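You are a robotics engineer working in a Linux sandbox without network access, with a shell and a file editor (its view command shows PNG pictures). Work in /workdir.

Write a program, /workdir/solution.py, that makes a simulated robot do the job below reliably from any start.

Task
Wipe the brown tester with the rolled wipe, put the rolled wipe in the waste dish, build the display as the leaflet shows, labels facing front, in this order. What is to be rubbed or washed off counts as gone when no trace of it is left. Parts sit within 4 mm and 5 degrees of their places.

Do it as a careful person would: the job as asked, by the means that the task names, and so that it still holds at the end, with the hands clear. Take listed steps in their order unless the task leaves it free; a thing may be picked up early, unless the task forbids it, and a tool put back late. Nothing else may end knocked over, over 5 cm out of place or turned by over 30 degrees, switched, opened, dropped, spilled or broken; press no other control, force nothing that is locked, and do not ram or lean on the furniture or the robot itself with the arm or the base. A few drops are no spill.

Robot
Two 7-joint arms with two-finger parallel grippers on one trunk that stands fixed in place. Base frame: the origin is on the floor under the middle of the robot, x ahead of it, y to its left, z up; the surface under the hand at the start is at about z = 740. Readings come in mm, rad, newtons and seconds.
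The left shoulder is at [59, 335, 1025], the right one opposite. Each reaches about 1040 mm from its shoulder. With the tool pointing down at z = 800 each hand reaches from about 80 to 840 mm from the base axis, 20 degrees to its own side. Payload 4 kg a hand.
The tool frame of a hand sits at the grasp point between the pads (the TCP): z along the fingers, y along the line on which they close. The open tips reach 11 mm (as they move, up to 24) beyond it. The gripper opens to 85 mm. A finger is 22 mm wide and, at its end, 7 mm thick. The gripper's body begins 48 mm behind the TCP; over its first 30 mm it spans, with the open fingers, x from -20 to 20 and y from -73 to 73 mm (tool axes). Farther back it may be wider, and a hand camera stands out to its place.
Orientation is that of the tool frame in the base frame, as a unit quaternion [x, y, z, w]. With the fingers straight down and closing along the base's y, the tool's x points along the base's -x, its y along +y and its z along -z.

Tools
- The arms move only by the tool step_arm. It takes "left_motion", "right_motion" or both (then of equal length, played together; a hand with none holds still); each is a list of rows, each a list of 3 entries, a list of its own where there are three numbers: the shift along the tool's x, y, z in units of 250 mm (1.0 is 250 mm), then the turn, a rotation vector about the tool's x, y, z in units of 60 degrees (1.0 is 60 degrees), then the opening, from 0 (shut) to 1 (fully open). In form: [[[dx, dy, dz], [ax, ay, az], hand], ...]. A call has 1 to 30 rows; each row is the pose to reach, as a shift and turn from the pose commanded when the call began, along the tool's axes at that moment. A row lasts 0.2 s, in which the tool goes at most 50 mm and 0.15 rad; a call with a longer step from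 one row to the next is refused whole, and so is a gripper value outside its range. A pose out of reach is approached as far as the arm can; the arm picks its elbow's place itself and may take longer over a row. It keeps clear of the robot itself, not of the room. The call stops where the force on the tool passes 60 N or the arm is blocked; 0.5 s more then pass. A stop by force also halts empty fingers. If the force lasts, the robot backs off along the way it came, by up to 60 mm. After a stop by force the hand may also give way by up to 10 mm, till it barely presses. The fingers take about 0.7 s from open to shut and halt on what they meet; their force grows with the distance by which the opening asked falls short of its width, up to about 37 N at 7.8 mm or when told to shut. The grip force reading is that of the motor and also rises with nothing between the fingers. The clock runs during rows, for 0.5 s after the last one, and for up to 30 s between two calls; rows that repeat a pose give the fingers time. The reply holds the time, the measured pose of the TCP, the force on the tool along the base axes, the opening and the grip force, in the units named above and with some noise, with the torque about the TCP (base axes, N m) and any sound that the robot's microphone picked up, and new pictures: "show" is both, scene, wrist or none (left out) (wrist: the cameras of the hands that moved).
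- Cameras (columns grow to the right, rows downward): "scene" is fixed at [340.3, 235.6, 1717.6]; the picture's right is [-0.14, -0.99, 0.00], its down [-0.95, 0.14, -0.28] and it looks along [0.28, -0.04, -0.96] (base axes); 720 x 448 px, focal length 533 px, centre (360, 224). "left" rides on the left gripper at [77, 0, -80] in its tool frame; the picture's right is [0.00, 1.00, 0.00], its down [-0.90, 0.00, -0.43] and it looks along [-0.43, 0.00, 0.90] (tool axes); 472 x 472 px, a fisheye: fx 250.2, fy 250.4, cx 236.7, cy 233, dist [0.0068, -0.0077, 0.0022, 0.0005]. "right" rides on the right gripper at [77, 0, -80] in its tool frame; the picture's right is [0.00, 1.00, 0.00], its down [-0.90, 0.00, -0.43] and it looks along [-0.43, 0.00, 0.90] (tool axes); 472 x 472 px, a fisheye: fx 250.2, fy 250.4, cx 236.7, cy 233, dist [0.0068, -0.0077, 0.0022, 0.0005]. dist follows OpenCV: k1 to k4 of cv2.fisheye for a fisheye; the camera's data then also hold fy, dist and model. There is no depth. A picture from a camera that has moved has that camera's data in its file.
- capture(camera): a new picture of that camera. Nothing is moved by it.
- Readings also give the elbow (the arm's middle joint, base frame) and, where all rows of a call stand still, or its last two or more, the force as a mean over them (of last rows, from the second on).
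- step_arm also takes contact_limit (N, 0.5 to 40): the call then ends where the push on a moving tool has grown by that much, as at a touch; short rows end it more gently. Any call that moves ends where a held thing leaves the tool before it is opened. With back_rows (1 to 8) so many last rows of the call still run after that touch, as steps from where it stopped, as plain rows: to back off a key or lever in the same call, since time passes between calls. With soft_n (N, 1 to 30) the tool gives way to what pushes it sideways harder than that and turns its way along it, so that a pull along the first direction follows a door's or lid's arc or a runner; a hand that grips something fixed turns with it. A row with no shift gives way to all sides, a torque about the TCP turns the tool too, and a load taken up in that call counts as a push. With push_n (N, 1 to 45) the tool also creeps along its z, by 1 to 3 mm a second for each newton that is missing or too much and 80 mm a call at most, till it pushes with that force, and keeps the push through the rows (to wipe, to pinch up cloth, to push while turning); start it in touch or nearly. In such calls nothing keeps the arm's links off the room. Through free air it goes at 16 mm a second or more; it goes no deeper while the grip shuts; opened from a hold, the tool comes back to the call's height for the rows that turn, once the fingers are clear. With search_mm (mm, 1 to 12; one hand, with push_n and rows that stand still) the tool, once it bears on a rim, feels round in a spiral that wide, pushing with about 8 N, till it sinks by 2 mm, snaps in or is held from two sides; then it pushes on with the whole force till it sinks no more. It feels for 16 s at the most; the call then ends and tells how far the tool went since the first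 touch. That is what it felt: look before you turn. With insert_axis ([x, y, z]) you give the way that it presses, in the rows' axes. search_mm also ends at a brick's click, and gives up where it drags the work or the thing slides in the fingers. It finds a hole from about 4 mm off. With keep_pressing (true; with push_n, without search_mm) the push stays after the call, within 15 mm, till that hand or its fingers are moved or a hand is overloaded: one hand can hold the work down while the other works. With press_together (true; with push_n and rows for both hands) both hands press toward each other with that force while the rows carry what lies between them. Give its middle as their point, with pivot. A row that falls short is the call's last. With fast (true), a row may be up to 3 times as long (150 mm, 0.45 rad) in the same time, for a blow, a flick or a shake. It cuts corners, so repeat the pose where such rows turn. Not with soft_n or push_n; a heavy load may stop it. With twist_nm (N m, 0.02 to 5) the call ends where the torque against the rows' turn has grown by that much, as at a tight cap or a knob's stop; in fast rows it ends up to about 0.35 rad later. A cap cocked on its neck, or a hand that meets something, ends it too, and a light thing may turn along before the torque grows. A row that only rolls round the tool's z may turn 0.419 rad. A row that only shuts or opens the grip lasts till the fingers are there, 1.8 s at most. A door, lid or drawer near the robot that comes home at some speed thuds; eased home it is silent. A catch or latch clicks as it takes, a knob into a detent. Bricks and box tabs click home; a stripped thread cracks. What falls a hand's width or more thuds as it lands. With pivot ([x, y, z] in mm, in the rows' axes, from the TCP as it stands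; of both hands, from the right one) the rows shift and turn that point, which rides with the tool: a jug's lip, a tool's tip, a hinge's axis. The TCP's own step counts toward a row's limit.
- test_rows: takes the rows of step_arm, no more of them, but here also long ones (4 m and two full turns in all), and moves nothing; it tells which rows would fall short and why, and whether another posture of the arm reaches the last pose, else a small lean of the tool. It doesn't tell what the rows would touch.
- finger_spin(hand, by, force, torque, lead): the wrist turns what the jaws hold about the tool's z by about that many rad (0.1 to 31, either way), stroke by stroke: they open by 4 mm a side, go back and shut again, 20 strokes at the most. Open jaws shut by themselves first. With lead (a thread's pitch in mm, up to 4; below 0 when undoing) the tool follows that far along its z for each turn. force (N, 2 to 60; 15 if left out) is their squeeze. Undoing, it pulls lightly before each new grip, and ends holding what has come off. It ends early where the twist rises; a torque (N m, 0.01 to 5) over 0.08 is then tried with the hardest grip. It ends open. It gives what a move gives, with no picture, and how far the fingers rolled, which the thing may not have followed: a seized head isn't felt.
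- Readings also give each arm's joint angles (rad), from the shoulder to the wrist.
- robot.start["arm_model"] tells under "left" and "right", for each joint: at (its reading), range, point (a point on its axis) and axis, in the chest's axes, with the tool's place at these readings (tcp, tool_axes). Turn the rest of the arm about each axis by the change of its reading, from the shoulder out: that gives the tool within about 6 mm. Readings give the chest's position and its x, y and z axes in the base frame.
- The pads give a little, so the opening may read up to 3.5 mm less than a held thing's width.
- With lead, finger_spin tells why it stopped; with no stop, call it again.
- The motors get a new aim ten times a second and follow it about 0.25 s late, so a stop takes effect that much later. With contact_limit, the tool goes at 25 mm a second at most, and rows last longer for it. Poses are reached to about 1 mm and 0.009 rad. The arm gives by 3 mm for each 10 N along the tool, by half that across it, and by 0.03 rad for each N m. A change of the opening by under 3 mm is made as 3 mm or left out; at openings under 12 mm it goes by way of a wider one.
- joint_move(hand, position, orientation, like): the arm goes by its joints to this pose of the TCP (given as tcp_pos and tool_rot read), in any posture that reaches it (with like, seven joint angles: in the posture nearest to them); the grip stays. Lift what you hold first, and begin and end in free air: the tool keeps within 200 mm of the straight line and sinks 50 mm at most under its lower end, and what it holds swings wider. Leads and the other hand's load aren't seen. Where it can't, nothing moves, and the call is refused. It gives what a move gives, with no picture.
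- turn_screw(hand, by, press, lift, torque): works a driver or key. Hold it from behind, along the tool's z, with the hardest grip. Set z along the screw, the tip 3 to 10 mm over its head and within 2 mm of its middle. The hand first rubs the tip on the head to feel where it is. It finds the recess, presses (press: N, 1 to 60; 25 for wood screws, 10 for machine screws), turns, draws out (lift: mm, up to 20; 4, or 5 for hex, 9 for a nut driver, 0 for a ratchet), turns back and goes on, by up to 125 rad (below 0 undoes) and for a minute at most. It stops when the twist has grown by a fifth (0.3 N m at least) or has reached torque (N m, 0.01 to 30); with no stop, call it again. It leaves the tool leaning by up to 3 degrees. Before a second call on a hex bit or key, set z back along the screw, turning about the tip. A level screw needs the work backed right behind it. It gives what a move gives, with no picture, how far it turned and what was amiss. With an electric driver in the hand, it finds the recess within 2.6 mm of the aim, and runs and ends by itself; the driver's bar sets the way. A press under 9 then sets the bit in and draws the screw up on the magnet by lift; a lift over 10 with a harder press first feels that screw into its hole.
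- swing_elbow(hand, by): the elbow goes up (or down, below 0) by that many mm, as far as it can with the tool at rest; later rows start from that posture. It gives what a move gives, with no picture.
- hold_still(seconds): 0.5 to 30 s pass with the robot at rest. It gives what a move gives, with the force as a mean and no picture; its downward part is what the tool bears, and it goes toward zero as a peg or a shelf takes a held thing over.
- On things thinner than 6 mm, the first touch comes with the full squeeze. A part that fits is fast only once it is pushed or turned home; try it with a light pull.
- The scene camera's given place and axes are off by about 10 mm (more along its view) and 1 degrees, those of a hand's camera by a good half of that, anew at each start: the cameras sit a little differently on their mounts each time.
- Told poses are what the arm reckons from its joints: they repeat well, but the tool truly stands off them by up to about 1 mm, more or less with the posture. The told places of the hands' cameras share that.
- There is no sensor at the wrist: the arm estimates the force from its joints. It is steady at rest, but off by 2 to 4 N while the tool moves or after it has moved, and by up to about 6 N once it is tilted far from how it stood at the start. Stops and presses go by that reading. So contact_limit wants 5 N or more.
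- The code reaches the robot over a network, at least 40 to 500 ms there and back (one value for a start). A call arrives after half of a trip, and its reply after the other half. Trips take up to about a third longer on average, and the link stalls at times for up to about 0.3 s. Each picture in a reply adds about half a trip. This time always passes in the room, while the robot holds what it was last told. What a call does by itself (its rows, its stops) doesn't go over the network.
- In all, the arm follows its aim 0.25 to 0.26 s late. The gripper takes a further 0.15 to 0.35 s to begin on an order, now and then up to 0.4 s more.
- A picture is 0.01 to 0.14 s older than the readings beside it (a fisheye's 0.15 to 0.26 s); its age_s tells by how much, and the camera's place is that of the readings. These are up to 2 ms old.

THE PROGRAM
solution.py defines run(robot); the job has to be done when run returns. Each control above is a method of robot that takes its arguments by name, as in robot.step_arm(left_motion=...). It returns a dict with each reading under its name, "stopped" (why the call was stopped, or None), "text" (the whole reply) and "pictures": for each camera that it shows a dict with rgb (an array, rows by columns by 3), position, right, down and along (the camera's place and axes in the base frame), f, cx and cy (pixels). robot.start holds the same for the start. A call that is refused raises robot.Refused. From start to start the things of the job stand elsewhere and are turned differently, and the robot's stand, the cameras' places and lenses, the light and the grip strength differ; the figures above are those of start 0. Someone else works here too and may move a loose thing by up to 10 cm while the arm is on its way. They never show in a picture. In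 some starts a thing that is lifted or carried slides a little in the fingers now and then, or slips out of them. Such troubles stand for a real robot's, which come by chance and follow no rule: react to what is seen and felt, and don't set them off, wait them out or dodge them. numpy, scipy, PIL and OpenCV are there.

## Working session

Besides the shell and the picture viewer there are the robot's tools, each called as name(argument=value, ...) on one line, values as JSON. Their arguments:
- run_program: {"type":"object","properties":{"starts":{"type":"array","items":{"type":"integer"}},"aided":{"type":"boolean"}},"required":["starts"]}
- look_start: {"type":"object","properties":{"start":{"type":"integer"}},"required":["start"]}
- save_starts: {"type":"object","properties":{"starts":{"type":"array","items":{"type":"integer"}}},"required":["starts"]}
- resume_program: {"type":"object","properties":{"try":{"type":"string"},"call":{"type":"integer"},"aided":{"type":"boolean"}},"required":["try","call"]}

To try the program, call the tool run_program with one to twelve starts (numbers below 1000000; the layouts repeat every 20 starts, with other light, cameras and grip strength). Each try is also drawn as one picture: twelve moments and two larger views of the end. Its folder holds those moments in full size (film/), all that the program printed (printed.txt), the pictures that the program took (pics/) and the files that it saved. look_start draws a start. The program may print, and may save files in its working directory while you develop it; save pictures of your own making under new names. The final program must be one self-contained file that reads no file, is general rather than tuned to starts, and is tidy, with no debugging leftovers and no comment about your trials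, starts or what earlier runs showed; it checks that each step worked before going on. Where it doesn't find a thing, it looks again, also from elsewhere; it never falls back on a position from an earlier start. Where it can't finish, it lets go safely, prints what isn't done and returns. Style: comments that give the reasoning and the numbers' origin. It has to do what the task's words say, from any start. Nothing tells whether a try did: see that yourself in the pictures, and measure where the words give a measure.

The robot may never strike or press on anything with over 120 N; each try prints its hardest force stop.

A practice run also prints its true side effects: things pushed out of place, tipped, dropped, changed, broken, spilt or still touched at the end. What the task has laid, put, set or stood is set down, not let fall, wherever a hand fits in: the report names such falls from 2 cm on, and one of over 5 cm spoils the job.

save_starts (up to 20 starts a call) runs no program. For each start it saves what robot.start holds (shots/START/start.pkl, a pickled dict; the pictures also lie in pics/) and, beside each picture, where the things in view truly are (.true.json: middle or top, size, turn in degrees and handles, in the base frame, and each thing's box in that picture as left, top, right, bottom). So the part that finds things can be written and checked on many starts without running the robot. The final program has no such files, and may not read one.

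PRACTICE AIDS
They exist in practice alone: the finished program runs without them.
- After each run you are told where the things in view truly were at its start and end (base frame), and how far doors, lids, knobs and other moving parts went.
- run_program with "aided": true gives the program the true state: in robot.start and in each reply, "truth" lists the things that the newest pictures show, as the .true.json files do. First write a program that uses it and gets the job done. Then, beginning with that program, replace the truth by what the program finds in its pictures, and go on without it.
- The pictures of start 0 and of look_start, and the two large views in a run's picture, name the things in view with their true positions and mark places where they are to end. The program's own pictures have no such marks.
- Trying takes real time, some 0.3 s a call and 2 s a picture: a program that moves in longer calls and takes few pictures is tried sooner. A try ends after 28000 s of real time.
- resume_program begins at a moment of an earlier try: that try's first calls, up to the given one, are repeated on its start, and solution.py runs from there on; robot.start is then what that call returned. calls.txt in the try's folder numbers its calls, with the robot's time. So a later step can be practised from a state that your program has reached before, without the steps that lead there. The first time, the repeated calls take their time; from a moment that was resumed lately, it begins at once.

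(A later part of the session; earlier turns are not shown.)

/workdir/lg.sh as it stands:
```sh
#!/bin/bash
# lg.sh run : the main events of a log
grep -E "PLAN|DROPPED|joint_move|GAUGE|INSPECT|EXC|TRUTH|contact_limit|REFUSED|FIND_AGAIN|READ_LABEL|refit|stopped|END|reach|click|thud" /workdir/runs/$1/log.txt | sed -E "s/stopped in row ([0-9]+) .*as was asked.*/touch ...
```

View /workdir/start0/pics/000_scene.png

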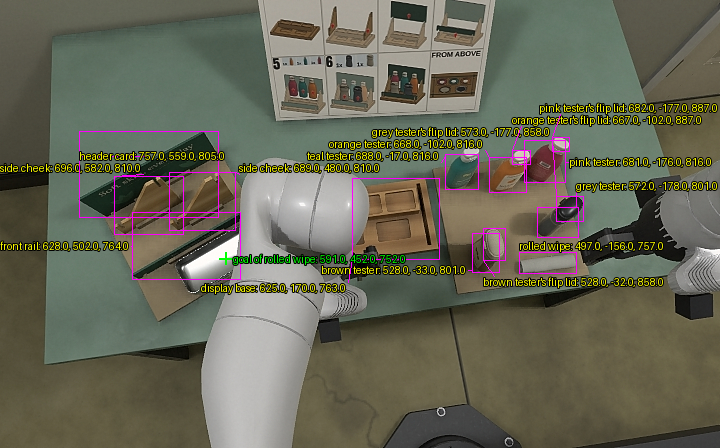

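run_program(starts=[3,4,5,9,11,13,16,18], aided=true)

```text
start 3: the program ran to its end; ended at 631 s after 264 calls; force stops 0; side effects: none; picture: runs/020_start3/film.png
truly, at the start (base frame, mm): rolled wipe middle [527.0, -314.0, 757.0], its own corners [[525.0, -262.0, 764.0], [521.0, -282.0, 762.0], [536.0, -285.0, 749.0], [538.0, -260.0, 752.0]], 12% lying open; brown tester middle [575.0, -180.0, 801.0], turned -96.0 degrees; display dish top [540.0, 311.0, 752.0], turned -91.0 degrees; side cheek middle [690.0, 384.0, 810.0], turned -91.0 degrees; side cheek middle [641.0, 294.0, 810.0], turned -91.0 degrees; header card middle [735.0, 338.0, 805.0], turned -91.0 degrees; front rail middle [594.0, 340.0, 764.0], turned -91.0 degrees; pink tester middle [719.0, -342.0, 816.0], turned -98.0 degrees; teal tester middle [715.0, -172.0, 816.0], turned -77.0 degrees; orange tester middle [697.0, -258.0, 816.0], turned -84.0 degrees; grey tester middle [619.0, -339.0, 801.0], turned -79.0 degrees; brown tester's flip lid middle [575.0, -180.0, 858.0], turned to -0.0 degrees (shut 0.0, open 150.0); grey tester's flip lid middle [619.0, -339.0, 858.0], turned to -0.0 degrees (shut 0.0, open 150.0); orange tester's flip lid middle [696.0, -258.0, 887.0], turned to -0.0 degrees (shut 0.0, open 150.0); waste dish middle [540.0, 311.0, 762.0], turned -91.0 degrees; teal tester's flip lid middle [715.0, -172.0, 887.0], turned to -0.0 degrees (shut 0.0, open 150.0)
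truly, at the end (base frame, mm): rolled wipe middle [527.0, -314.0, 757.0], its own corners [[525.0, -262.0, 764.0], [521.0, -282.0, 762.0], [536.0, -285.0, 749.0], [538.0, -260.0, 752.0]], 12% lying open; brown tester middle [602.0, 65.0, 807.0], turned -90.0 degrees; display dish top [539.0, 311.0, 752.0], turned -90.0 degrees; side cheek middle [625.0, -88.0, 811.0], turned 0.0 degrees; side cheek middle [625.0, 128.0, 811.0], turned 0.0 degrees; header card middle [677.0, 21.0, 896.0], turned -90.0 degrees; front rail middle [573.0, 21.0, 782.0], turned -90.0 degrees; pink tester middle [650.0, 84.0, 847.0], turned -90.0 degrees; teal tester middle [649.0, 20.0, 847.0], turned -89.0 degrees; orange tester middle [650.0, -44.0, 847.0], turned -88.0 degrees; grey tester middle [601.0, -23.0, 807.0], turned -91.0 degrees; orange tester's flip lid middle [649.0, -44.0, 918.0], turned to -0.0 degrees (shut 0.0, open 150.0); grey tester's flip lid middle [601.0, -23.0, 864.0], turned to -0.0 degrees (shut 0.0, open 150.0); teal tester's flip lid middle [648.0, 20.0, 918.0], turned to -0.0 degrees (shut 0.0, open 150.0); brown tester's flip lid middle [602.0, 65.0, 864.0], turned to -0.0 degrees (shut 0.0, open 150.0); pink tester's flip lid middle [649.0, 84.0, 918.0], turned to -0.0 degrees (shut 0.0, open 150.0)
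truly, parts that move: brown tester's flip lid turns from 0 (shut) to 150 (open) degrees: -0 at the start, -0 to -0 on the way, -0 at the end; grey tester's flip lid turns from 0 (shut) to 150 (open) degrees: -0 at the start, -0 to -0 on the way, -0 at the end; orange tester's flip lid turns from 0 (shut) to 150 (open) degrees: -0 at the start, -0 to -0 on the way, -0 at the end; teal tester's flip lid turns from 0 (shut) to 150 (open) degrees: -0 at the start, -0 to -0 on the way, -0 at the end; pink tester's flip lid turns from 0 (shut) to 150 (open) degrees: -0 at the start, -0 to -0 on the way, -0 at the end

start 4: the program ran to its end; ended at 780 s after 325 calls; force stops 0; side effects: none; picture: runs/020_start4/film.png
truly, at the start (base frame, mm): rolled wipe middle [550.0, -322.0, 757.0], its own corners [[550.0, -270.0, 764.0], [545.0, -290.0, 762.0], [560.0, -293.0, 749.0], [562.0, -268.0, 752.0]], 11% lying open; brown tester middle [603.0, -208.0, 801.0], turned -50.0 degrees; display dish top [557.0, 302.0, 752.0], turned -88.0 degrees; side cheek middle [703.0, 381.0, 810.0], turned -88.0 degrees; side cheek middle [658.0, 290.0, 810.0], turned -88.0 degrees; header card middle [751.0, 337.0, 805.0], turned -88.0 degrees; front rail middle [610.0, 333.0, 764.0], turned -88.0 degrees; pink tester middle [741.0, -356.0, 816.0], turned -99.0 degrees; teal tester middle [743.0, -186.0, 816.0], turned -78.0 degrees; orange tester middle [722.0, -271.0, 816.0], turned -85.0 degrees; grey tester middle [641.0, -350.0, 801.0], turned -80.0 degrees; brown tester's flip lid middle [603.0, -208.0, 858.0], turned to -0.0 degrees (shut 0.0, open 150.0); grey tester's flip lid middle [641.0, -350.0, 858.0], turned to -0.0 degrees (shut 0.0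, open 150.0); orange tester's flip lid middle [721.0, -271.0, 887.0], turned to -0.0 degrees (shut 0.0, open 150.0); pink tester's flip lid middle [740.0, -356.0, 887.0], turned to -0.0 degrees (shut 0.0, open 150.0); teal tester's flip lid middle [742.0, -186.0, 887.0], turned to -0.0 degrees (shut 0.0, open 150.0)
truly, at the end (base frame, mm): rolled wipe middle [550.0, -322.0, 757.0], its own corners [[550.0, -270.0, 764.0], [545.0, -290.0, 762.0], [560.0, -293.0, 749.0], [562.0, -268.0, 752.0]], 11% lying open; brown tester middle [601.0, 66.0, 807.0], turned -91.0 degrees; display dish top [555.0, 302.0, 752.0], turned -88.0 degrees; side cheek middle [625.0, -88.0, 811.0], turned 0.0 degrees; side cheek middle [625.0, 128.0, 811.0], turned 0.0 degrees; header card middle [677.0, 20.0, 896.0], turned -90.0 degrees; front rail middle [573.0, 19.0, 782.0], turned -90.0 degrees; pink tester middle [649.0, 84.0, 847.0], turned -87.0 degrees; teal tester middle [649.0, 20.0, 847.0], turned -89.0 degrees; orange tester middle [650.0, -43.0, 847.0], turned -94.0 degrees; grey tester middle [599.0, -25.0, 807.0], turned -89.0 degrees; orange tester's flip lid middle [649.0, -43.0, 918.0], turned to -0.0 degrees (shut 0.0, open 150.0); grey tester's flip lid middle [599.0, -25.0, 864.0], turned to -0.0 degrees (shut 0.0, open 150.0); teal tester's flip lid middle [648.0, 20.0, 918.0], turned to -0.0 degrees (shut 0.0, open 150.0); brown tester's flip lid middle [601.0, 66.0, 864.0], turned to -0.0 degrees (shut 0.0, open 150.0); pink tester's flip lid middle [648.0, 84.0, 918.0], turned to -0.0 degrees (shut 0.0, open 150.0)
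truly, parts that move: brown tester's flip lid turns from 0 (shut) to 150 (open) degrees: -0 at the start, -0 to -0 on the way, -0 at the end; grey tester's flip lid turns from 0 (shut) to 150 (open) degrees: -0 at the start, -0 to -0 on the way, -0 at the end; orange tester's flip lid turns from 0 (shut) to 150 (open) degrees: -0 at the start, -0 to -0 on the way, -0 at the end; pink tester's flip lid turns from 0 (shut) to 150 (open) degrees: -0 at the start, -0 to -0 on the way, -0 at the end; teal tester's flip lid turns from 0 (shut) to 150 (open) degrees: -0 at the start, -0 to -0 on the way, -0 at the end

start 5: the program ran to its end; ended at 310 s after 122 calls; force stops 0; side effects: display rail is still touched; picture: runs/020_start5/film.png
truly, at the start (base frame, mm): rolled wipe middle [561.0, -118.0, 757.0], its own corners [[565.0, -66.0, 764.0], [558.0, -85.0, 762.0], [573.0, -89.0, 749.0], [577.0, -65.0, 752.0]], 11% lying open; brown tester middle [624.0, 10.0, 801.0], turned -102.0 degrees; display dish top [530.0, 478.0, 752.0], turned -91.0 degrees; side cheek middle [680.0, 551.0, 810.0], turned -91.0 degrees; side cheek middle [631.0, 462.0, 810.0], turned -91.0 degrees; header card middle [725.0, 505.0, 805.0], turned -91.0 degrees; front rail middle [584.0, 507.0, 764.0], turned -91.0 degrees; pink tester middle [748.0, -168.0, 816.0], turned -104.0 degrees; teal tester middle [764.0, 1.0, 816.0], turned -83.0 degrees; orange tester middle [723.0, -91.0, 816.0], turned -167.0 degrees; grey tester middle [649.0, -153.0, 801.0], turned -85.0 degrees; waste dish middle [530.0, 478.0, 762.0], turned -91.0 degrees; parts board middle [620.0, 507.0, 751.0], turned -91.0 degrees
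truly, at the end (base frame, mm): rolled wipe middle [561.0, -118.0, 757.0], its own corners [[565.0, -66.0, 764.0], [558.0, -85.0, 762.0], [573.0, -89.0, 749.0], [577.0, -65.0, 752.0]], 11% lying open; brown tester middle [624.0, 10.0, 801.0], turned -102.0 degrees; display dish top [528.0, 478.0, 752.0], turned -90.0 degrees; side cheek middle [626.0, 112.0, 811.0], turned 0.0 degrees; side cheek middle [626.0, 328.0, 811.0], turned 0.0 degrees; header card middle [678.0, 220.0, 896.0], turned -90.0 degrees; front rail middle [573.0, 220.0, 823.0], turned -90.0 degrees; pink tester middle [748.0, -168.0, 816.0], turned -104.0 degrees; teal tester middle [764.0, 1.0, 816.0], turned -83.0 degrees; orange tester middle [723.0, -91.0, 816.0], turned -167.0 degrees; grey tester middle [649.0, -153.0, 801.0], turned -85.0 degrees; display base middle [625.0, 220.0, 763.0], turned -90.0 degrees; brown tester's flip lid middle [624.0, 10.0, 858.0], turned to -0.0 degrees (shut 0.0, open 150.0); waste dish middle [528.0, 478.0, 762.0], turned -90.0 degrees; teal tester's flip lid middle [763.0, 1.0, 887.0], turned to -0.0 degrees (shut 0.0, open 150.0); parts board middle [621.0, 507.0, 751.0], turned -91.0 degrees
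truly, parts that move: grey tester's flip lid turns from 0 (shut) to 150 (open) degrees: -0 at the start, -0 to -0 on the way, -0 at the end; pink tester's flip lid turns from 0 (shut) to 150 (open) degrees: -0 at the start, -0 to -0 on the way, -0 at the end; orange tester's flip lid turns from 0 (shut) to 150 (open) degrees: -0 at the start, -0 to -0 on the way, -0 at the end; brown tester's flip lid turns from 0 (shut) to 150 (open) degrees: -0 at the start, -0 to -0 on the way, -0 at the end; teal tester's flip lid turns from 0 (shut) to 150 (open) degrees: -0 at the start, -0 to -0 on the way, -0 at the end
name} arm fell short of its aim")
<run_path>.Trouble: the right arm fell short of its aim

start 9: the program ran to its end; ended at 595 s after 264 calls; force stops 0; side effects: none; picture: runs/020_start9/film.png
truly, at the start (base frame, mm): rolled wipe middle [552.0, -206.0, 757.0], its own corners [[560.0, -154.0, 764.0], [552.0, -173.0, 762.0], [566.0, -178.0, 749.0], [573.0, -154.0, 752.0]], 11% lying open; brown tester middle [624.0, -83.0, 801.0], turned -106.0 degrees; display dish top [564.0, 443.0, 752.0], turned -111.0 degrees; side cheek middle [730.0, 459.0, 810.0], turned -111.0 degrees; side cheek middle [653.0, 392.0, 810.0], turned -111.0 degrees; header card middle [757.0, 401.0, 805.0], turned -111.0 degrees; front rail middle [625.0, 451.0, 764.0], turned -111.0 degrees; pink tester middle [736.0, -268.0, 816.0], turned -108.0 degrees; teal tester middle [763.0, -100.0, 816.0], turned -87.0 degrees; orange tester middle [730.0, -181.0, 816.0], turned -94.0 degrees; grey tester middle [638.0, -247.0, 801.0], turned -89.0 degrees; brown tester's flip lid middle [624.0, -83.0, 858.0], turned to -0.0 degrees (shut 0.0, open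 150.0); grey tester's flip lid middle [638.0, -247.0, 858.0], turned to -0.0 degrees (shut 0.0, open 150.0); orange tester's flip lid middle [729.0, -181.0, 887.0], turned to -0.0 degrees (shut 0.0, open 150.0); teal tester's flip lid middle [762.0, -100.0, 887.0], turned to -0.0 degrees (shut 0.0, open 150.0); pink tester's flip lid middle [735.0, -268.0, 887.0], turned to -0.0 degrees (shut 0.0, open 150.0)
truly, at the end (base frame, mm): rolled wipe middle [552.0, -206.0, 757.0], its own corners [[560.0, -154.0, 764.0], [552.0, -173.0, 762.0], [566.0, -178.0, 749.0], [573.0, -154.0, 752.0]], 11% lying open; brown tester middle [600.0, 166.0, 807.0], turned -92.0 degrees; display dish top [561.0, 444.0, 752.0], turned -110.0 degrees; side cheek middle [625.0, 12.0, 811.0], turned 0.0 degrees; side cheek middle [625.0, 228.0, 811.0], turned 0.0 degrees; header card middle [677.0, 121.0, 896.0], turned -90.0 degrees; front rail middle [573.0, 120.0, 782.0], turned -90.0 degrees; pink tester middle [649.0, 183.0, 847.0], turned -88.0 degrees; teal tester middle [649.0, 122.0, 847.0], turned -93.0 degrees; orange tester middle [649.0, 55.0, 847.0], turned -88.0 degrees; grey tester middle [602.0, 73.0, 807.0], turned -92.0 degrees; orange tester's flip lid middle [649.0, 55.0, 918.0], turned to -0.0 degrees (shut 0.0, open 150.0); teal tester's flip lid middle [648.0, 122.0, 918.0], turned to -0.0 degrees (shut 0.0, open 150.0); grey tester's flip lid middle [602.0, 73.0, 864.0], turned to -0.0 degrees (shut 0.0, open 150.0); pink tester's flip lid middle [648.0, 183.0, 918.0], turned to -0.0 degrees (shut 0.0, open 150.0); brown tester's flip lid middle [600.0, 166.0, 864.0], turned to -0.0 degrees (shut 0.0, open 150.0)
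truly, parts that move: brown tester's flip lid turns from 0 (shut) to 150 (open) degrees: -0 at the start, -0 to -0 on the way, -0 at the end; grey tester's flip lid turns from 0 (shut) to 150 (open) degrees: -0 at the start, -0 to -0 on the way, -0 at the end; orange tester's flip lid turns from 0 (shut) to 150 (open) degrees: -0 at the start, -0 to -0 on the way, -0 at the end; teal tester's flip lid turns from 0 (shut) to 150 (open) degrees: -0 at the start, -0 to -0 on the way, -0 at the end; pink tester's flip lid turns from 0 (shut) to 150 (open) degrees: -0 at the start, -0 to -0 on the way, -0 at the end

start 11: the program ran to its end; ended at 651 s after 283 calls; force stops 0; side effects: display grey on the floor; picture: runs/020_start11/film.png
truly, at the start (base frame, mm): rolled wipe middle [568.0, -284.0, 757.0], its own corners [[564.0, -232.0, 764.0], [561.0, -252.0, 762.0], [575.0, -254.0, 749.0], [576.0, -229.0, 752.0]], 11% lying open; brown tester middle [600.0, -155.0, 801.0], turned -61.0 degrees; display dish top [564.0, 372.0, 752.0], turned -88.0 degrees; side cheek middle [711.0, 451.0, 810.0], turned -88.0 degrees; side cheek middle [666.0, 359.0, 810.0], turned -88.0 degrees; header card middle [758.0, 407.0, 805.0], turned -88.0 degrees; front rail middle [617.0, 403.0, 764.0], turned -88.0 degrees; pink tester middle [760.0, -306.0, 816.0], turned -96.0 degrees; teal tester middle [751.0, -136.0, 816.0], turned -75.0 degrees; orange tester middle [736.0, -222.0, 816.0], turned -82.0 degrees; grey tester middle [660.0, -306.0, 801.0], turned -77.0 degrees; grey tester's flip lid middle [660.0, -306.0, 858.0], turned to -0.0 degrees (shut 0.0, open 150.0); brown tester's flip lid middle [600.0, -155.0, 858.0], turned to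 -0.0 degrees (shut 0.0, open 150.0); pink tester's flip lid middle [759.0, -306.0, 887.0], turned to -0.0 degrees (shut 0.0, open 150.0); orange tester's flip lid middle [735.0, -222.0, 887.0], turned to -0.0 degrees (shut 0.0, open 150.0); display base middle [625.0, 70.0, 763.0], turned -90.0 degrees
truly, at the end (base frame, mm): rolled wipe middle [464.0, -242.0, 745.0], its own corners [[517.0, -196.0, 755.0], [499.0, -202.0, 748.0], [486.0, -276.0, 742.0], [508.0, -277.0, 749.0]], 26% lying open; brown tester middle [601.0, 117.0, 807.0], turned -90.0 degrees; display dish top [564.0, 371.0, 752.0], turned -88.0 degrees; side cheek middle [626.0, -38.0, 811.0], turned 0.0 degrees; side cheek middle [626.0, 179.0, 811.0], turned 0.0 degrees; header card middle [678.0, 71.0, 896.0], turned -90.0 degrees; front rail middle [574.0, 70.0, 782.0], turned -90.0 degrees; pink tester middle [648.0, 134.0, 847.0], turned -89.0 degrees; teal tester middle [649.0, 70.0, 847.0], turned -89.0 degrees; orange tester middle [650.0, 6.0, 847.0], turned -87.0 degrees; grey tester middle [-743.0, -308.0, 18.0], turned -80.0 degrees; orange tester's flip lid middle [649.0, 6.0, 918.0], turned to -0.0 degrees (shut 0.0, open 150.0); waste dish middle [564.0, 371.0, 762.0], turned -88.0 degrees; parts board middle [661.0, -226.0, 744.0], turned -87.0 degrees; teal tester's flip lid middle [649.0, 70.0, 918.0], turned to -0.0 degrees (shut 0.0, open 150.0); parts board middle [654.0, 404.0, 751.0], turned -88.0 degrees
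truly, parts that move: grey tester's flip lid turns from 0 (shut) to 150 (open) degrees: -0 at the start, -0 to -0 on the way, -0 at the end; brown tester's flip lid turns from 0 (shut) to 150 (open) degrees: -0 at the start, -0 to -0 on the way, -0 at the end; pink tester's flip lid turns from 0 (shut) to 150 (open) degrees: -0 at the start, -0 to -0 on the way, -0 at the end; orange tester's flip lid turns from 0 (shut) to 150 (open) degrees: -0 at the start, -0 to -0 on the way, -0 at the end; teal tester's flip lid turns from 0 (shut) to 150 (open) degrees: -0 at the start, -0 to -0 on the way, -0 at the end
e Trouble(f"the {thing.name} can't be found")
<run_path>.Trouble: the grey can't be found

start 13: the program ran to its end; ended at 684 s after 285 calls; force stops 0; side effects: display grey is still touched; display grey/flip is still touched; picture: runs/020_start13/film.png
truly, at the start (base frame, mm): rolled wipe middle [548.0, -161.0, 757.0], its own corners [[553.0, -109.0, 764.0], [547.0, -129.0, 762.0], [560.0, -133.0, 749.0], [566.0, -109.0, 752.0]], 11% lying open; brown tester middle [615.0, -36.0, 801.0], turned -104.0 degrees; display dish top [539.0, 488.0, 752.0], turned -95.0 degrees; side cheek middle [694.0, 549.0, 810.0], turned -95.0 degrees; side cheek middle [638.0, 464.0, 810.0], turned -95.0 degrees; header card middle [736.0, 500.0, 805.0], turned -95.0 degrees; front rail middle [596.0, 513.0, 764.0], turned -95.0 degrees; pink tester middle [721.0, -203.0, 816.0], turned 172.0 degrees; teal tester middle [755.0, -49.0, 816.0], turned -85.0 degrees; orange tester middle [724.0, -130.0, 816.0], turned -92.0 degrees; grey tester middle [651.0, -186.0, 801.0], turned -162.0 degrees; grey tester's flip lid middle [651.0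, -185.0, 858.0], turned to -0.0 degrees (shut 0.0, open 150.0); brown tester's flip lid middle [615.0, -36.0, 858.0], turned to -0.0 degrees (shut 0.0, open 150.0); orange tester's flip lid middle [723.0, -130.0, 887.0], turned to -0.0 degrees (shut 0.0, open 150.0); pink tester's flip lid middle [721.0, -202.0, 887.0], turned to -0.0 degrees (shut 0.0, open 150.0); teal tester's flip lid middle [754.0, -49.0, 887.0], turned to -0.0 degrees (shut 0.0, open 150.0)
truly, at the end (base frame, mm): rolled wipe middle [548.0, -161.0, 757.0], its own corners [[553.0, -109.0, 764.0], [547.0, -129.0, 762.0], [560.0, -133.0, 749.0], [566.0, -109.0, 752.0]], 11% lying open; brown tester middle [600.0, 215.0, 807.0], turned -91.0 degrees; display dish top [538.0, 488.0, 752.0], turned -95.0 degrees; side cheek middle [611.0, 62.0, 824.0], turned 0.0 degrees; side cheek middle [612.0, 278.0, 823.0], turned 0.0 degrees; header card middle [642.0, 169.0, 918.0], turned -91.0 degrees; front rail middle [567.0, 170.0, 783.0], turned -90.0 degrees; pink tester middle [635.0, 234.0, 848.0], turned -91.0 degrees; teal tester middle [637.0, 170.0, 848.0], turned -91.0 degrees; orange tester middle [639.0, 106.0, 848.0], turned -90.0 degrees; grey tester middle [587.0, 125.0, 846.0], turned -90.0 degrees; grey tester's flip lid middle [611.0, 124.0, 897.0], turned to -0.0 degrees (shut 0.0, open 150.0); orange tester's flip lid middle [629.0, 106.0, 918.0], turned to -0.0 degrees (shut 0.0, open 150.0); teal tester's flip lid middle [625.0, 170.0, 918.0], turned to -0.0 degrees (shut 0.0, open 150.0); brown tester's flip lid middle [599.0, 215.0, 864.0], turned to -0.0 degrees (shut 0.0, open 150.0); pink tester's flip lid middle [618.0, 233.0, 917.0], turned to -0.0 degrees (shut 0.0,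 open 150.0)
truly, parts that move: grey tester's flip lid turns from 0 (shut) to 150 (open) degrees: -0 at the start, -0 to -0 on the way, -0 at the end; brown tester's flip lid turns from 0 (shut) to 150 (open) degrees: -0 at the start, -0 to -0 on the way, -0 at the end; orange tester's flip lid turns from 0 (shut) to 150 (open) degrees: -0 at the start, -0 to -0 on the way, -0 at the end; pink tester's flip lid turns from 0 (shut) to 150 (open) degrees: -0 at the start, -0 to -0 on the way, -0 at the end; teal tester's flip lid turns from 0 (shut) to 150 (open) degrees: -0 at the start, -0 to -0 on the way, -0 at the end
name} arm fell short of its aim")
<run_path>.Trouble: the right arm fell short of its aim

start 16: the program ran to its end; ended at 381 s after 165 calls; force stops 0; side effects: display rail is still touched; picture: runs/020_start16/film.png
truly, at the start (base frame, mm): rolled wipe middle [531.0, -218.0, 757.0], its own corners [[535.0, -165.0, 764.0], [529.0, -185.0, 762.0], [543.0, -189.0, 749.0], [548.0, -165.0, 752.0]], 11% lying open; brown tester middle [609.0, -86.0, 801.0], turned -75.0 degrees; display dish top [533.0, 370.0, 752.0], turned -92.0 degrees; side cheek middle [684.0, 440.0, 810.0], turned -92.0 degrees; side cheek middle [633.0, 352.0, 810.0], turned -92.0 degrees; header card middle [729.0, 393.0, 805.0], turned -92.0 degrees; front rail middle [588.0, 398.0, 764.0], turned -92.0 degrees; pink tester middle [722.0, -259.0, 816.0], turned 7.0 degrees; teal tester middle [736.0, -101.0, 816.0], turned -84.0 degrees; orange tester middle [707.0, -184.0, 816.0], turned -91.0 degrees; grey tester middle [633.0, -264.0, 801.0], turned -46.0 degrees; grey tester's flip lid middle [633.0, -264.0, 858.0], turned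 to -0.0 degrees (shut 0.0, open 150.0); brown tester's flip lid middle [609.0, -87.0, 858.0], turned to -0.0 degrees (shut 0.0, open 150.0); orange tester's flip lid middle [706.0, -184.0, 887.0], turned to -0.0 degrees (shut 0.0, open 150.0); pink tester's flip lid middle [723.0, -259.0, 887.0], turned to -0.0 degrees (shut 0.0, open 150.0); display base middle [625.0, 120.0, 763.0], turned -90.0 degrees
truly, at the end (base frame, mm): rolled wipe middle [531.0, -218.0, 757.0], its own corners [[535.0, -165.0, 764.0], [529.0, -185.0, 762.0], [543.0, -189.0, 749.0], [548.0, -165.0, 752.0]], 11% lying open; brown tester middle [609.0, -86.0, 801.0], turned -75.0 degrees; display dish top [530.0, 370.0, 752.0], turned -92.0 degrees; side cheek middle [626.0, 11.0, 812.0], turned 0.0 degrees; side cheek middle [626.0, 228.0, 811.0], turned 0.0 degrees; header card middle [678.0, 119.0, 897.0], turned -90.0 degrees; front rail middle [571.0, 119.0, 802.0], turned -90.0 degrees; pink tester middle [722.0, -259.0, 816.0], turned 7.0 degrees; teal tester middle [736.0, -101.0, 816.0], turned -84.0 degrees; orange tester middle [707.0, -184.0, 816.0], turned -91.0 degrees; grey tester middle [633.0, -264.0, 801.0], turned -46.0 degrees; display base middle [625.0, 120.0, 763.0], turned -90.0 degrees; brown tester's flip lid middle [609.0, -87.0, 858.0], turned to -0.0 degrees (shut 0.0, open 150.0); waste dish middle [530.0, 370.0, 762.0], turned -92.0 degrees; teal tester's flip lid middle [735.0, -101.0, 887.0], turned to -0.0 degrees (shut 0.0, open 150.0); parts board middle [621.0, 397.0, 751.0], turned -92.0 degrees
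truly, parts that move: grey tester's flip lid turns from 0 (shut) to 150 (open) degrees: -0 at the start, -0 to -0 on the way, -0 at the end; brown tester's flip lid turns from 0 (shut) to 150 (open) degrees: -0 at the start, -0 to -0 on the way, -0 at the end; orange tester's flip lid turns from 0 (shut) to 150 (open) degrees: -0 at the start, -0 to -0 on the way, -0 at the end; pink tester's flip lid turns from 0 (shut) to 150 (open) degrees: -0 at the start, -0 to -0 on the way, -0 at the end; teal tester's flip lid turns from 0 (shut) to 150 (open) degrees: -0 at the start, -0 to -0 on the way, -0 at the end
  raise Trouble(f"the {thing.name} won't go in")
<run_path>.Trouble: the rail won't go in

start 18: the program ran to its end; ended at 675 s after 256 calls; force stops 0; side effects: display brown is still touched; display brown/flip is still touched; picture: runs/020_start18/film.png
truly, at the start (base frame, mm): rolled wipe middle [534.0, -314.0, 757.0], its own corners [[540.0, -262.0, 764.0], [533.0, -281.0, 762.0], [547.0, -287.0, 749.0], [553.0, -262.0, 752.0]], 11% lying open; brown tester middle [604.0, -190.0, 801.0], turned -105.0 degrees; display dish top [563.0, 336.0, 752.0], turned -87.0 degrees; side cheek middle [708.0, 419.0, 810.0], turned -87.0 degrees; side cheek middle [665.0, 326.0, 810.0], turned -87.0 degrees; header card middle [756.0, 376.0, 805.0], turned -87.0 degrees; front rail middle [615.0, 369.0, 764.0], turned -87.0 degrees; pink tester middle [719.0, -374.0, 816.0], turned -107.0 degrees; teal tester middle [743.0, -205.0, 816.0], turned -86.0 degrees; orange tester middle [711.0, -287.0, 816.0], turned -93.0 degrees; grey tester middle [640.0, -348.0, 801.0], turned -88.0 degrees; display base middle [625.0, 20.0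, 763.0], turned -90.0 degrees; waste dish middle [563.0, 336.0, 762.0], turned -87.0 degrees; brown tester's flip lid middle [603.0, -190.0, 858.0], turned to -0.0 degrees (shut 0.0, open 150.0); parts board middle [651.0, 371.0, 751.0], turned -87.0 degrees; teal tester's flip lid middle [742.0, -206.0, 887.0], turned to -0.0 degrees (shut 0.0, open 150.0)
truly, at the end (base frame, mm): rolled wipe middle [534.0, -314.0, 757.0], its own corners [[540.0, -262.0, 764.0], [533.0, -281.0, 762.0], [547.0, -287.0, 749.0], [553.0, -262.0, 752.0]], 11% lying open; brown tester middle [592.0, 65.0, 847.0], turned -89.0 degrees; display dish top [561.0, 336.0, 752.0], turned -86.0 degrees; side cheek middle [624.0, -88.0, 811.0], turned 0.0 degrees; side cheek middle [624.0, 128.0, 811.0], turned 0.0 degrees; header card middle [676.0, 21.0, 896.0], turned -90.0 degrees; front rail middle [572.0, 20.0, 782.0], turned -90.0 degrees; pink tester middle [650.0, 84.0, 847.0], turned -91.0 degrees; teal tester middle [650.0, 20.0, 847.0], turned -90.0 degrees; orange tester middle [649.0, -44.0, 847.0], turned -88.0 degrees; grey tester middle [640.0, -348.0, 801.0], turned -88.0 degrees; brown tester's flip lid middle [610.0, 65.0, 901.0], turned to -0.0 degrees (shut 0.0, open 150.0); pink tester's flip lid middle [649.0, 84.0, 918.0], turned to -0.0 degrees (shut 0.0, open 150.0); teal tester's flip lid middle [649.0, 20.0, 918.0], turned to -0.0 degrees (shut 0.0, open 150.0); orange tester's flip lid middle [649.0, -44.0, 918.0], turned to -0.0 degrees (shut 0.0, open 150.0); display base middle [625.0, 20.0, 763.0], turned -90.0 degrees
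truly, parts that move: brown tester's flip lid turns from 0 (shut) to 150 (open) degrees: -0 at the start, -0 to -0 on the way, -0 at the end; teal tester's flip lid turns from 0 (shut) to 150 (open) degrees: -0 at the start, -0 to -0 on the way, -0 at the end; grey tester's flip lid turns from 0 (shut) to 150 (open) degrees: -0 at the start, -0 to -0 on the way, -0 at the end; pink tester's flip lid turns from 0 (shut) to 150 (open) degrees: -0 at the start, -0 to -0 on the way, -0 at the end; orange tester's flip lid turns from 0 (shut) to 150 (open) degrees: -0 at the start, -0 to -0 on the way, -0 at the end
name} arm fell short of its aim")
<run_path>.Trouble: the right arm fell short of its aim
```

```bash
cd /workdir; for s in 5 13 18; do echo == $s; grep -v "FIT\|pic " runs/020_start$s/log.txt | grep -B7 -m1 "EXC" | cut -c1-420; done
```

```text
== 5
 290.5 #118   pick/set_opening   L1 [585.  507.3 791. ] o4.0 F[-0.7 -1.5 -2.2] q[-0.7  0.9 -0.6  1.4  0.6  1.   1.5] 
 292.2 #119   pick/move   L4 [584.4 507.2 813. ] o4.0 F[ 0.1  0.4 -3.6] q[-0.7  0.9 -0.6  1.4  0.6  1.   1.5] 
 292.2 #119     TRUTH front rail [584.0, 508.0, 764.0] -91.0 -> [583.0, 507.0, 786.0] -91.0 tilt 1
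 297.2 #120   place/travel   L20 [573.8 219.2 849.2] o4.0 F[0.3 0.  0.3] q[-0.1  0.8 -0.6  1.5  0.5  1.   1. ] 
 297.2 #120     TRUTH front rail [583.0, 507.0, 786.0] -91.0 -> [573.0, 220.0, 822.0] -90.0 tilt 0
 303.5 #121   look/travel   R26 [ 436.5 -116.3  974.9] o85.1 F[-0.9  0.9  0.3] q[-0.1  0.4 -1.2  2.1  1.2  0.9 -0.4] 
 309.4 #122   look/travel   R27 [423.2 269.3 939.9] o85.1 F[-1.3  1.4  2.4] q[ 1.1  1.1 -0.7  1.2  1.8  1.6  1.9] right hand out of reach, approached as far as the arm can: row 25 (row 25: the arm would meet the other arm; short by 17.0 mm and 0.122 rad)
 309.4 #122 EXC in gauge Trouble the right arm fell short of its aim
== 13
 683.9 #285   place/travel   R2 [604.8 124.6 902.4] o54.4 F[ 5.8 -0.5 16.9] q[ 0.5  1.1 -1.   0.8  1.1  1.4 -1.1] 
 683.9 #285     TRUTH header card [677.0, 170.0, 897.0] -90.0 -> [643.0, 169.0, 918.0] -90.0 tilt 14
 683.9 #285     TRUTH front rail [574.0, 171.0, 782.0] -90.0 -> [567.0, 170.0, 783.0] -90.0 tilt 16
 683.9 #285     TRUTH pink tester [651.0, 234.0, 847.0] -91.0 -> [638.0, 234.0, 848.0] -91.0 tilt 11
 683.9 #285     TRUTH teal tester [647.0, 170.0, 847.0] -91.0 -> [636.0, 169.0, 848.0] -91.0 tilt 9
 683.9 #285     TRUTH orange tester [649.0, 106.0, 847.0] -89.0 -> [640.0, 106.0, 848.0] -90.0 tilt 8
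 683.9 #285     TRUTH grey tester [580.0, 125.0, 850.0] -90.0 -> [587.0, 125.0, 846.0] -90.0 tilt 26
 683.9 #285 EXC in place Trouble the right arm fell short of its aim
== 18
 550.5 #205     TRUTH orange tester [649.0, -44.0, 866.0] -89.0 -> [650.0, -43.0, 859.0] -88.0 tilt 0
 551.8 #206   settle/move   R2 [646.2 -41.9 934. ] o29.7 F[-0.8 -0.2  0.1] q[ 0.3  0.8 -0.5  1.1  0.5  1.2 -0.8] 
 553.7 #207   place/move  {'contact_limit': 8} R4 [646.9 -42.4 923. ] o29.7 F[-2.   0.3  1.5] q[ 0.3  0.8 -0.5  1.1  0.5  1.2 -0.8] stopped in row 4 (right hand): the force on the tool changed by as much as was asked; the commanded pose now lies on the row's line, as far along as the tool got
 553.7 #207     TRUTH orange tester [650.0, -43.0, 858.0] -88.0 -> [650.0, -44.0, 847.0] -88.0 tilt 0
 555.1 #208   release/set_opening   R1 [646.8 -42.3 923. ] o45.6 F[-1.8  0.5  1. ] q[ 0.3  0.8 -0.5  1.1  0.5  1.2 -0.8] 
 557.0 #209   release/withdraw   R5 [646.6 -41.8 982.5] o45.6 F[-2.   0.6 -0.2] q[ 0.3  0.8 -0.5  1.   0.5  1.3 -0.7] 
 558.8 #210   look/travel   L4 [ 509.7  -27.  1001.6] o14.0 F[ 1.2 -1.  -0.3] q[ 0.1  0.7 -1.1  2.2  2.1  1.1  1.6] 
 561.3 #212 EXC in inspect Moved the base is not where it was
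```

```bash
cd /workdir; echo == 11; ./lg.sh 020_start11 200 | tail -28; echo == 16; ./lg.sh 020_start16 | tail -22
```

```text
== 11
#232 FIT refit_from_two_sides/anchored BASE [66] sup 0.64 n 132 (624.9 72.8 739.5 y-90.0 t0.0) d [-1.3 -0.6 -0.5 -0. 0. 0. ]
#233 FIT refit_from_two_sides/anchored BASE [67] sup 0.48 n 66 (625.2 71.2 739.9 y-90.0 t0.0) d [ 0.3 -0.4 -0.1 -0. 0. -0. ]
#233 FIT refit_from_two_sides/refit SHORT [66, 67] sup 0.66 n 219 (600.5 116.6 771.8 y-91.1 t1.7) d [-0. -1.1 -1.3 1.8 0.1 -1.3]
#233 GAUGE slide [ 5. -0.1 -0.3 0.2 -1.8 -1.3]
#234 TRUTH brown tester [599.0, 115.0, 824.0] -89.0 -> [601.0, 116.0, 817.0] -88.0 tilt 1
#235 place/move cl8 R4 [603.9 117.5 872.3] o54.7 F[ 1.1 0.1 -0.4] touch4
#235 TRUTH brown tester [601.0, 116.0, 817.0] -88.0 -> [601.0, 116.0, 807.0] -88.0 tilt 1
#239 FIT refit_from_two_sides/anchored BASE [68] sup 0.65 n 129 (624.9 72.4 739.7 y-90.0 t0.0) d [-1. -0.6 -0.3 -0. -0. -0. ]
#240 FIT refit_from_two_sides/anchored BASE [69] sup 0.58 n 119 (625.0 71.5 740.1 y-90.0 t0.0) d [ 0. -0.5 0.1 -0. -0. 0. ]
#240 FIT refit_from_two_sides/refit SHORT [68, 69] sup 0.65 n 200 (602.1 117.7 754.1 y-92.6 t0.2) d [ 0.2 -0.1 -1.1 -0.3 -0. -2.6]
#240 INSPECT brown [1.2 2.6] off [-1.3 0.5 0.1 -0. 0.2 -2.6]
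#243 FIT settle_label/refit SHORT [70] sup 0.86 n 136 (660.4 -305.0 748.0 y-76.3 t0.1) d [ 0.1 -0.2 -0.1 -0. -0. 1.3]
#243 FIT settle_label/refit SHORT [0, 1, 2, 3, 4, 5, 6, 7, 8, 70] sup 0.82 n 903 (660.6 -304.9 748.0 y-77.5 t0.1) d [ 0.1 0. -0.1 0. -0. 0.1]
#243 READ_LABEL grey 0.86 yaw -77
#243 PLAN grey right tilt 12 width 53 -> (601.5 26.5 754.0 y-90.0 t0.0)
#245 FIT pick/refit SHORT [71] sup 0.63 n 132 (660.4 -304.9 748.0 y-77.9 t0.1) d [-0.1 -0.2 -0. -0. 0. -0.4]
#245 FIT pick/refit SHORT [1, 2, 3, 4, 5, 6, 7, 8, 70, 71] sup 0.79 n 893 (660.6 -305.0 747.9 y-77.4 t0.1) d [ 0.1 -0. -0.1 0. -0. 0. ]
#247 FIT pick/refit SHORT [72] sup 0.65 n 140 (660.3 -305.1 748.2 y-77.5 t0.1) d [ 0. -0.3 0.3 0. 0. -0.1]
#247 FIT pick/refit SHORT [2, 3, 4, 5, 6, 7, 8, 70, 71, 72] sup 0.78 n 896 (660.6 -305.0 748.0 y-77.2 t0.1) d [0. 0. 0.1 0. 0. 0.3]
#250 TRUTH grey tester [660.0, -307.0, 801.0] -77.0 -> [660.0, -307.0, 823.0] -77.0 tilt 0
#251 DROPPED grey install/place/travel/play [array([ 451.6, 520.6, 1012.8]), array([ 651.1, -267.7, 1089.1])]
#251 EXC in place Dropped the grey is not where it was
#252 build hold_still heard: thud, thud, thud, thud
#252 TRUTH rolled wipe [568.0, -284.0, 757.0] None -> [464.0, -242.0, 745.0] None tilt None
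#252 TRUTH grey tester [660.0, -307.0, 823.0] -77.0 -> [-743.0, -308.0, 18.0] -80.0 tilt 89
#283 EXC in find_again Trouble the grey can't be found
#283 EXC in install Trouble the grey can't be found
#283 END
== 16
#149 place/move cl8 L7 [575. 119.2 813.5] o3.9 F[-1.4 0.3 0.5] touch6
#149 TRUTH front rail [574.0, 120.0, 807.0] -90.0 -> [574.0, 119.0, 782.0] -90.0 tilt 0
#150 TRUTH front rail [574.0, 119.0, 782.0] -90.0 -> [572.0, 121.0, 808.0] -90.0 tilt 1
#152 place/move cl8 L7 [573. 119.5 813.7] o3.9 F[0.7 0.2 1.6] touch6
#152 TRUTH front rail [573.0, 120.0, 808.0] -90.0 -> [572.0, 120.0, 782.0] -90.0 tilt 0
#153 TRUTH front rail [572.0, 120.0, 782.0] -90.0 -> [574.0, 119.0, 808.0] -90.0 tilt 0
#155 place/move cl8 L7 [574.4 118.6 819.4] o3.9 F[ 0.1 -0.1 -0.6] touch5
#155 TRUTH header card [677.0, 120.0, 896.0] -90.0 -> [679.0, 118.0, 897.0] -90.0 tilt 1
#155 TRUTH front rail [573.0, 118.0, 808.0] -90.0 -> [574.0, 118.0, 788.0] -90.0 tilt 0
#156 TRUTH header card [679.0, 118.0, 897.0] -90.0 -> [677.0, 120.0, 896.0] -90.0 tilt 0
#156 TRUTH front rail [574.0, 118.0, 788.0] -90.0 -> [573.0, 121.0, 808.0] -90.0 tilt 0
#157 place/move cl8 L7 [573.7 120.7 813.5] o3.9 F[1.1 0.9 0.8] touch6
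#157 TRUTH front rail [573.0, 121.0, 808.0] -90.0 -> [573.0, 121.0, 782.0] -91.0 tilt 0
#158 TRUTH front rail [573.0, 121.0, 782.0] -91.0 -> [575.0, 121.0, 808.0] -90.0 tilt 0
#161 place/move cl8 L6 [576. 119.3 832.9] o3.9 F[-0.8 -0.7 1.8] touch2
#161 TRUTH front rail [576.0, 119.0, 808.0] -90.0 -> [575.0, 119.0, 801.0] -90.0 tilt 1
#162 TRUTH front rail [575.0, 119.0, 801.0] -90.0 -> [571.0, 120.0, 807.0] -90.0 tilt 0
#165 place/move cl8 L7 [572. 119. 833.5] o3.9 F[ 0. -1.3 0.8] touch3
#165 TRUTH front rail [571.0, 120.0, 808.0] -90.0 -> [571.0, 119.0, 802.0] -90.0 tilt 0
#165 EXC in place Trouble the rail won't go in
#165 EXC in install Trouble the rail won't go in
#165 END
```

```bash
cd /workdir; grep -v "FIT\|pic " runs/020_start11/log.txt | grep -A12 "#244 " | cut -c1-330; sed -n '251,253p' runs/020_start11/calls.txt | cut -c1-3000; echo; grep -v "FIT\|pic " runs/020_start13/log.txt | tail -22 | head -14| cut -c1-330; echo;  grep -v "FIT\|pic " runs/020_start18/log.txt | tail -16| cut -c1-330
```

```text
 571.1 #244   pick/travel   R24 [ 657.8 -305.5  923.7] o68.7 F[-0.5 -1.  -1. ] q[-0.4  0.8 -0.9  1.4  0.7  1.  -0.3] 
 573.5 #246   pick/move   R5 [ 657.5 -304.5  863.4] o68.7 F[ 1.3 -1.4 -1.2] q[-0.4  0.9 -0.8  1.4  0.7  0.9 -0.3] 
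 575.4 #248   settle/move   R2 [ 657.5 -304.8  863.7] o68.7 F[ 2.1 -1.3 -1.5] q[-0.4  0.9 -0.8  1.4  0.7  0.9 -0.3] 
 577.0 #249   pick/set_opening   R1 [ 657.2 -305.6  863.6] o54.7 F[ 1.3 -0.2 -1.7] q[-0.4  0.9 -0.8  1.4  0.7  0.9 -0.3] 
 578.4 #250   pick/move   R4 [ 657.5 -305.3  886. ] o54.7 F[ 0.2 -0.8 -4.5] q[-0.4  0.8 -0.8  1.4  0.7  1.  -0.3] 
 578.4 #250     TRUTH grey tester [660.0, -307.0, 801.0] -77.0 -> [660.0, -307.0, 823.0] -77.0 tilt 0
 578.4 #251 DROPPED grey install/place/travel/play [array([ 451.6,  520.6, 1012.8]), array([ 651.1, -267.7, 1089.1])]
 578.4 #251 EXC in place Dropped the grey is not where it was
 584.2 #252   build hold_still  heard: thud, thud, thud, thud
 584.2 #252     TRUTH rolled wipe [568.0, -284.0, 757.0] None -> [464.0, -242.0, 745.0] None tilt None
 584.2 #252     TRUTH grey tester [660.0, -307.0, 823.0] -77.0 -> [-743.0, -308.0, 18.0] -80.0 tilt 89
 587.3 #253   look/travel   R12 [ 520.1 -176.5  939.1] o0.0 F[ 1.2 -1.3 -1.9] q[ 0.3  0.6 -0.6  1.6  1.   1.3 -1.3] 
 590.4 #255   look/travel   R8 [ 499.8 -276.3  947.2] o0.0 F[ 0.8 -1.6 -2. ] q[-0.6  0.3 -0.9  2.1  0.6  0.5 -0.7] 
251 581.7 s step_arm
252 584.2 s hold_still
253 587.3 s step_arm

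  File "solution.py", line 1196, in build
    self.install(name, standing(x, y, (STEP if y > 0 else DECK) - 7, 0), 7)
    ~~~~~~~~~~~~^^^^^^^^^^^^^^^^^^^^^^^^^^^^^^^^^^^^^^^^^^^^^^^^^^^^^^^^^^^
  File "solution.py", line 1253, in _g
    try: r = f(self, *a, **k)
             ~^^^^^^^^^^^^^^^
  File "solution.py", line 1178, in install
    self.place(holder, destination, entry if destination.p[2] > TABLE else 0)
    ~~~~~~~~~~^^^^^^^^^^^^^^^^^^^^^^^^^^^^^^^^^^^^^^^^^^^^^^^^^^^^^^^^^^^^^^^
  File "solution.py", line 1253, in _g
    try: r = f(self, *a, **k)
             ~^^^^^^^^^^^^^^^
  File "solution.py", line 1149, in place
    self.travel(arm, tool((entry + 12) * Z))

  File "solution.py", line 1178, in install
    self.place(holder, destination, entry if destination.p[2] > TABLE else 0)
    ~~~~~~~~~~^^^^^^^^^^^^^^^^^^^^^^^^^^^^^^^^^^^^^^^^^^^^^^^^^^^^^^^^^^^^^^^
  File "solution.py", line 1253, in _g
    try: r = f(self, *a, **k)
             ~^^^^^^^^^^^^^^^
  File "solution.py", line 1149, in place
    self.travel(arm, tool((entry + 12) * Z))
    ~~~~~~~~~~~^^^^^^^^^^^^^^^^^^^^^^^^^^^^^
  File "solution.py", line 754, in travel
    self.play({arm: self.route(arm, goal) + [goal]})
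    ~~~~~~~~~^^^^^^^^^^^^^^^^^^^^^^^^^^^^^^^^^^^^^^^
  File "solution.py", line 707, in play
    raise Trouble(f"the {arm.name} arm fell short of its aim")
<run_path>.Trouble: the right arm fell short of its aim
 674.4 #256 END
```

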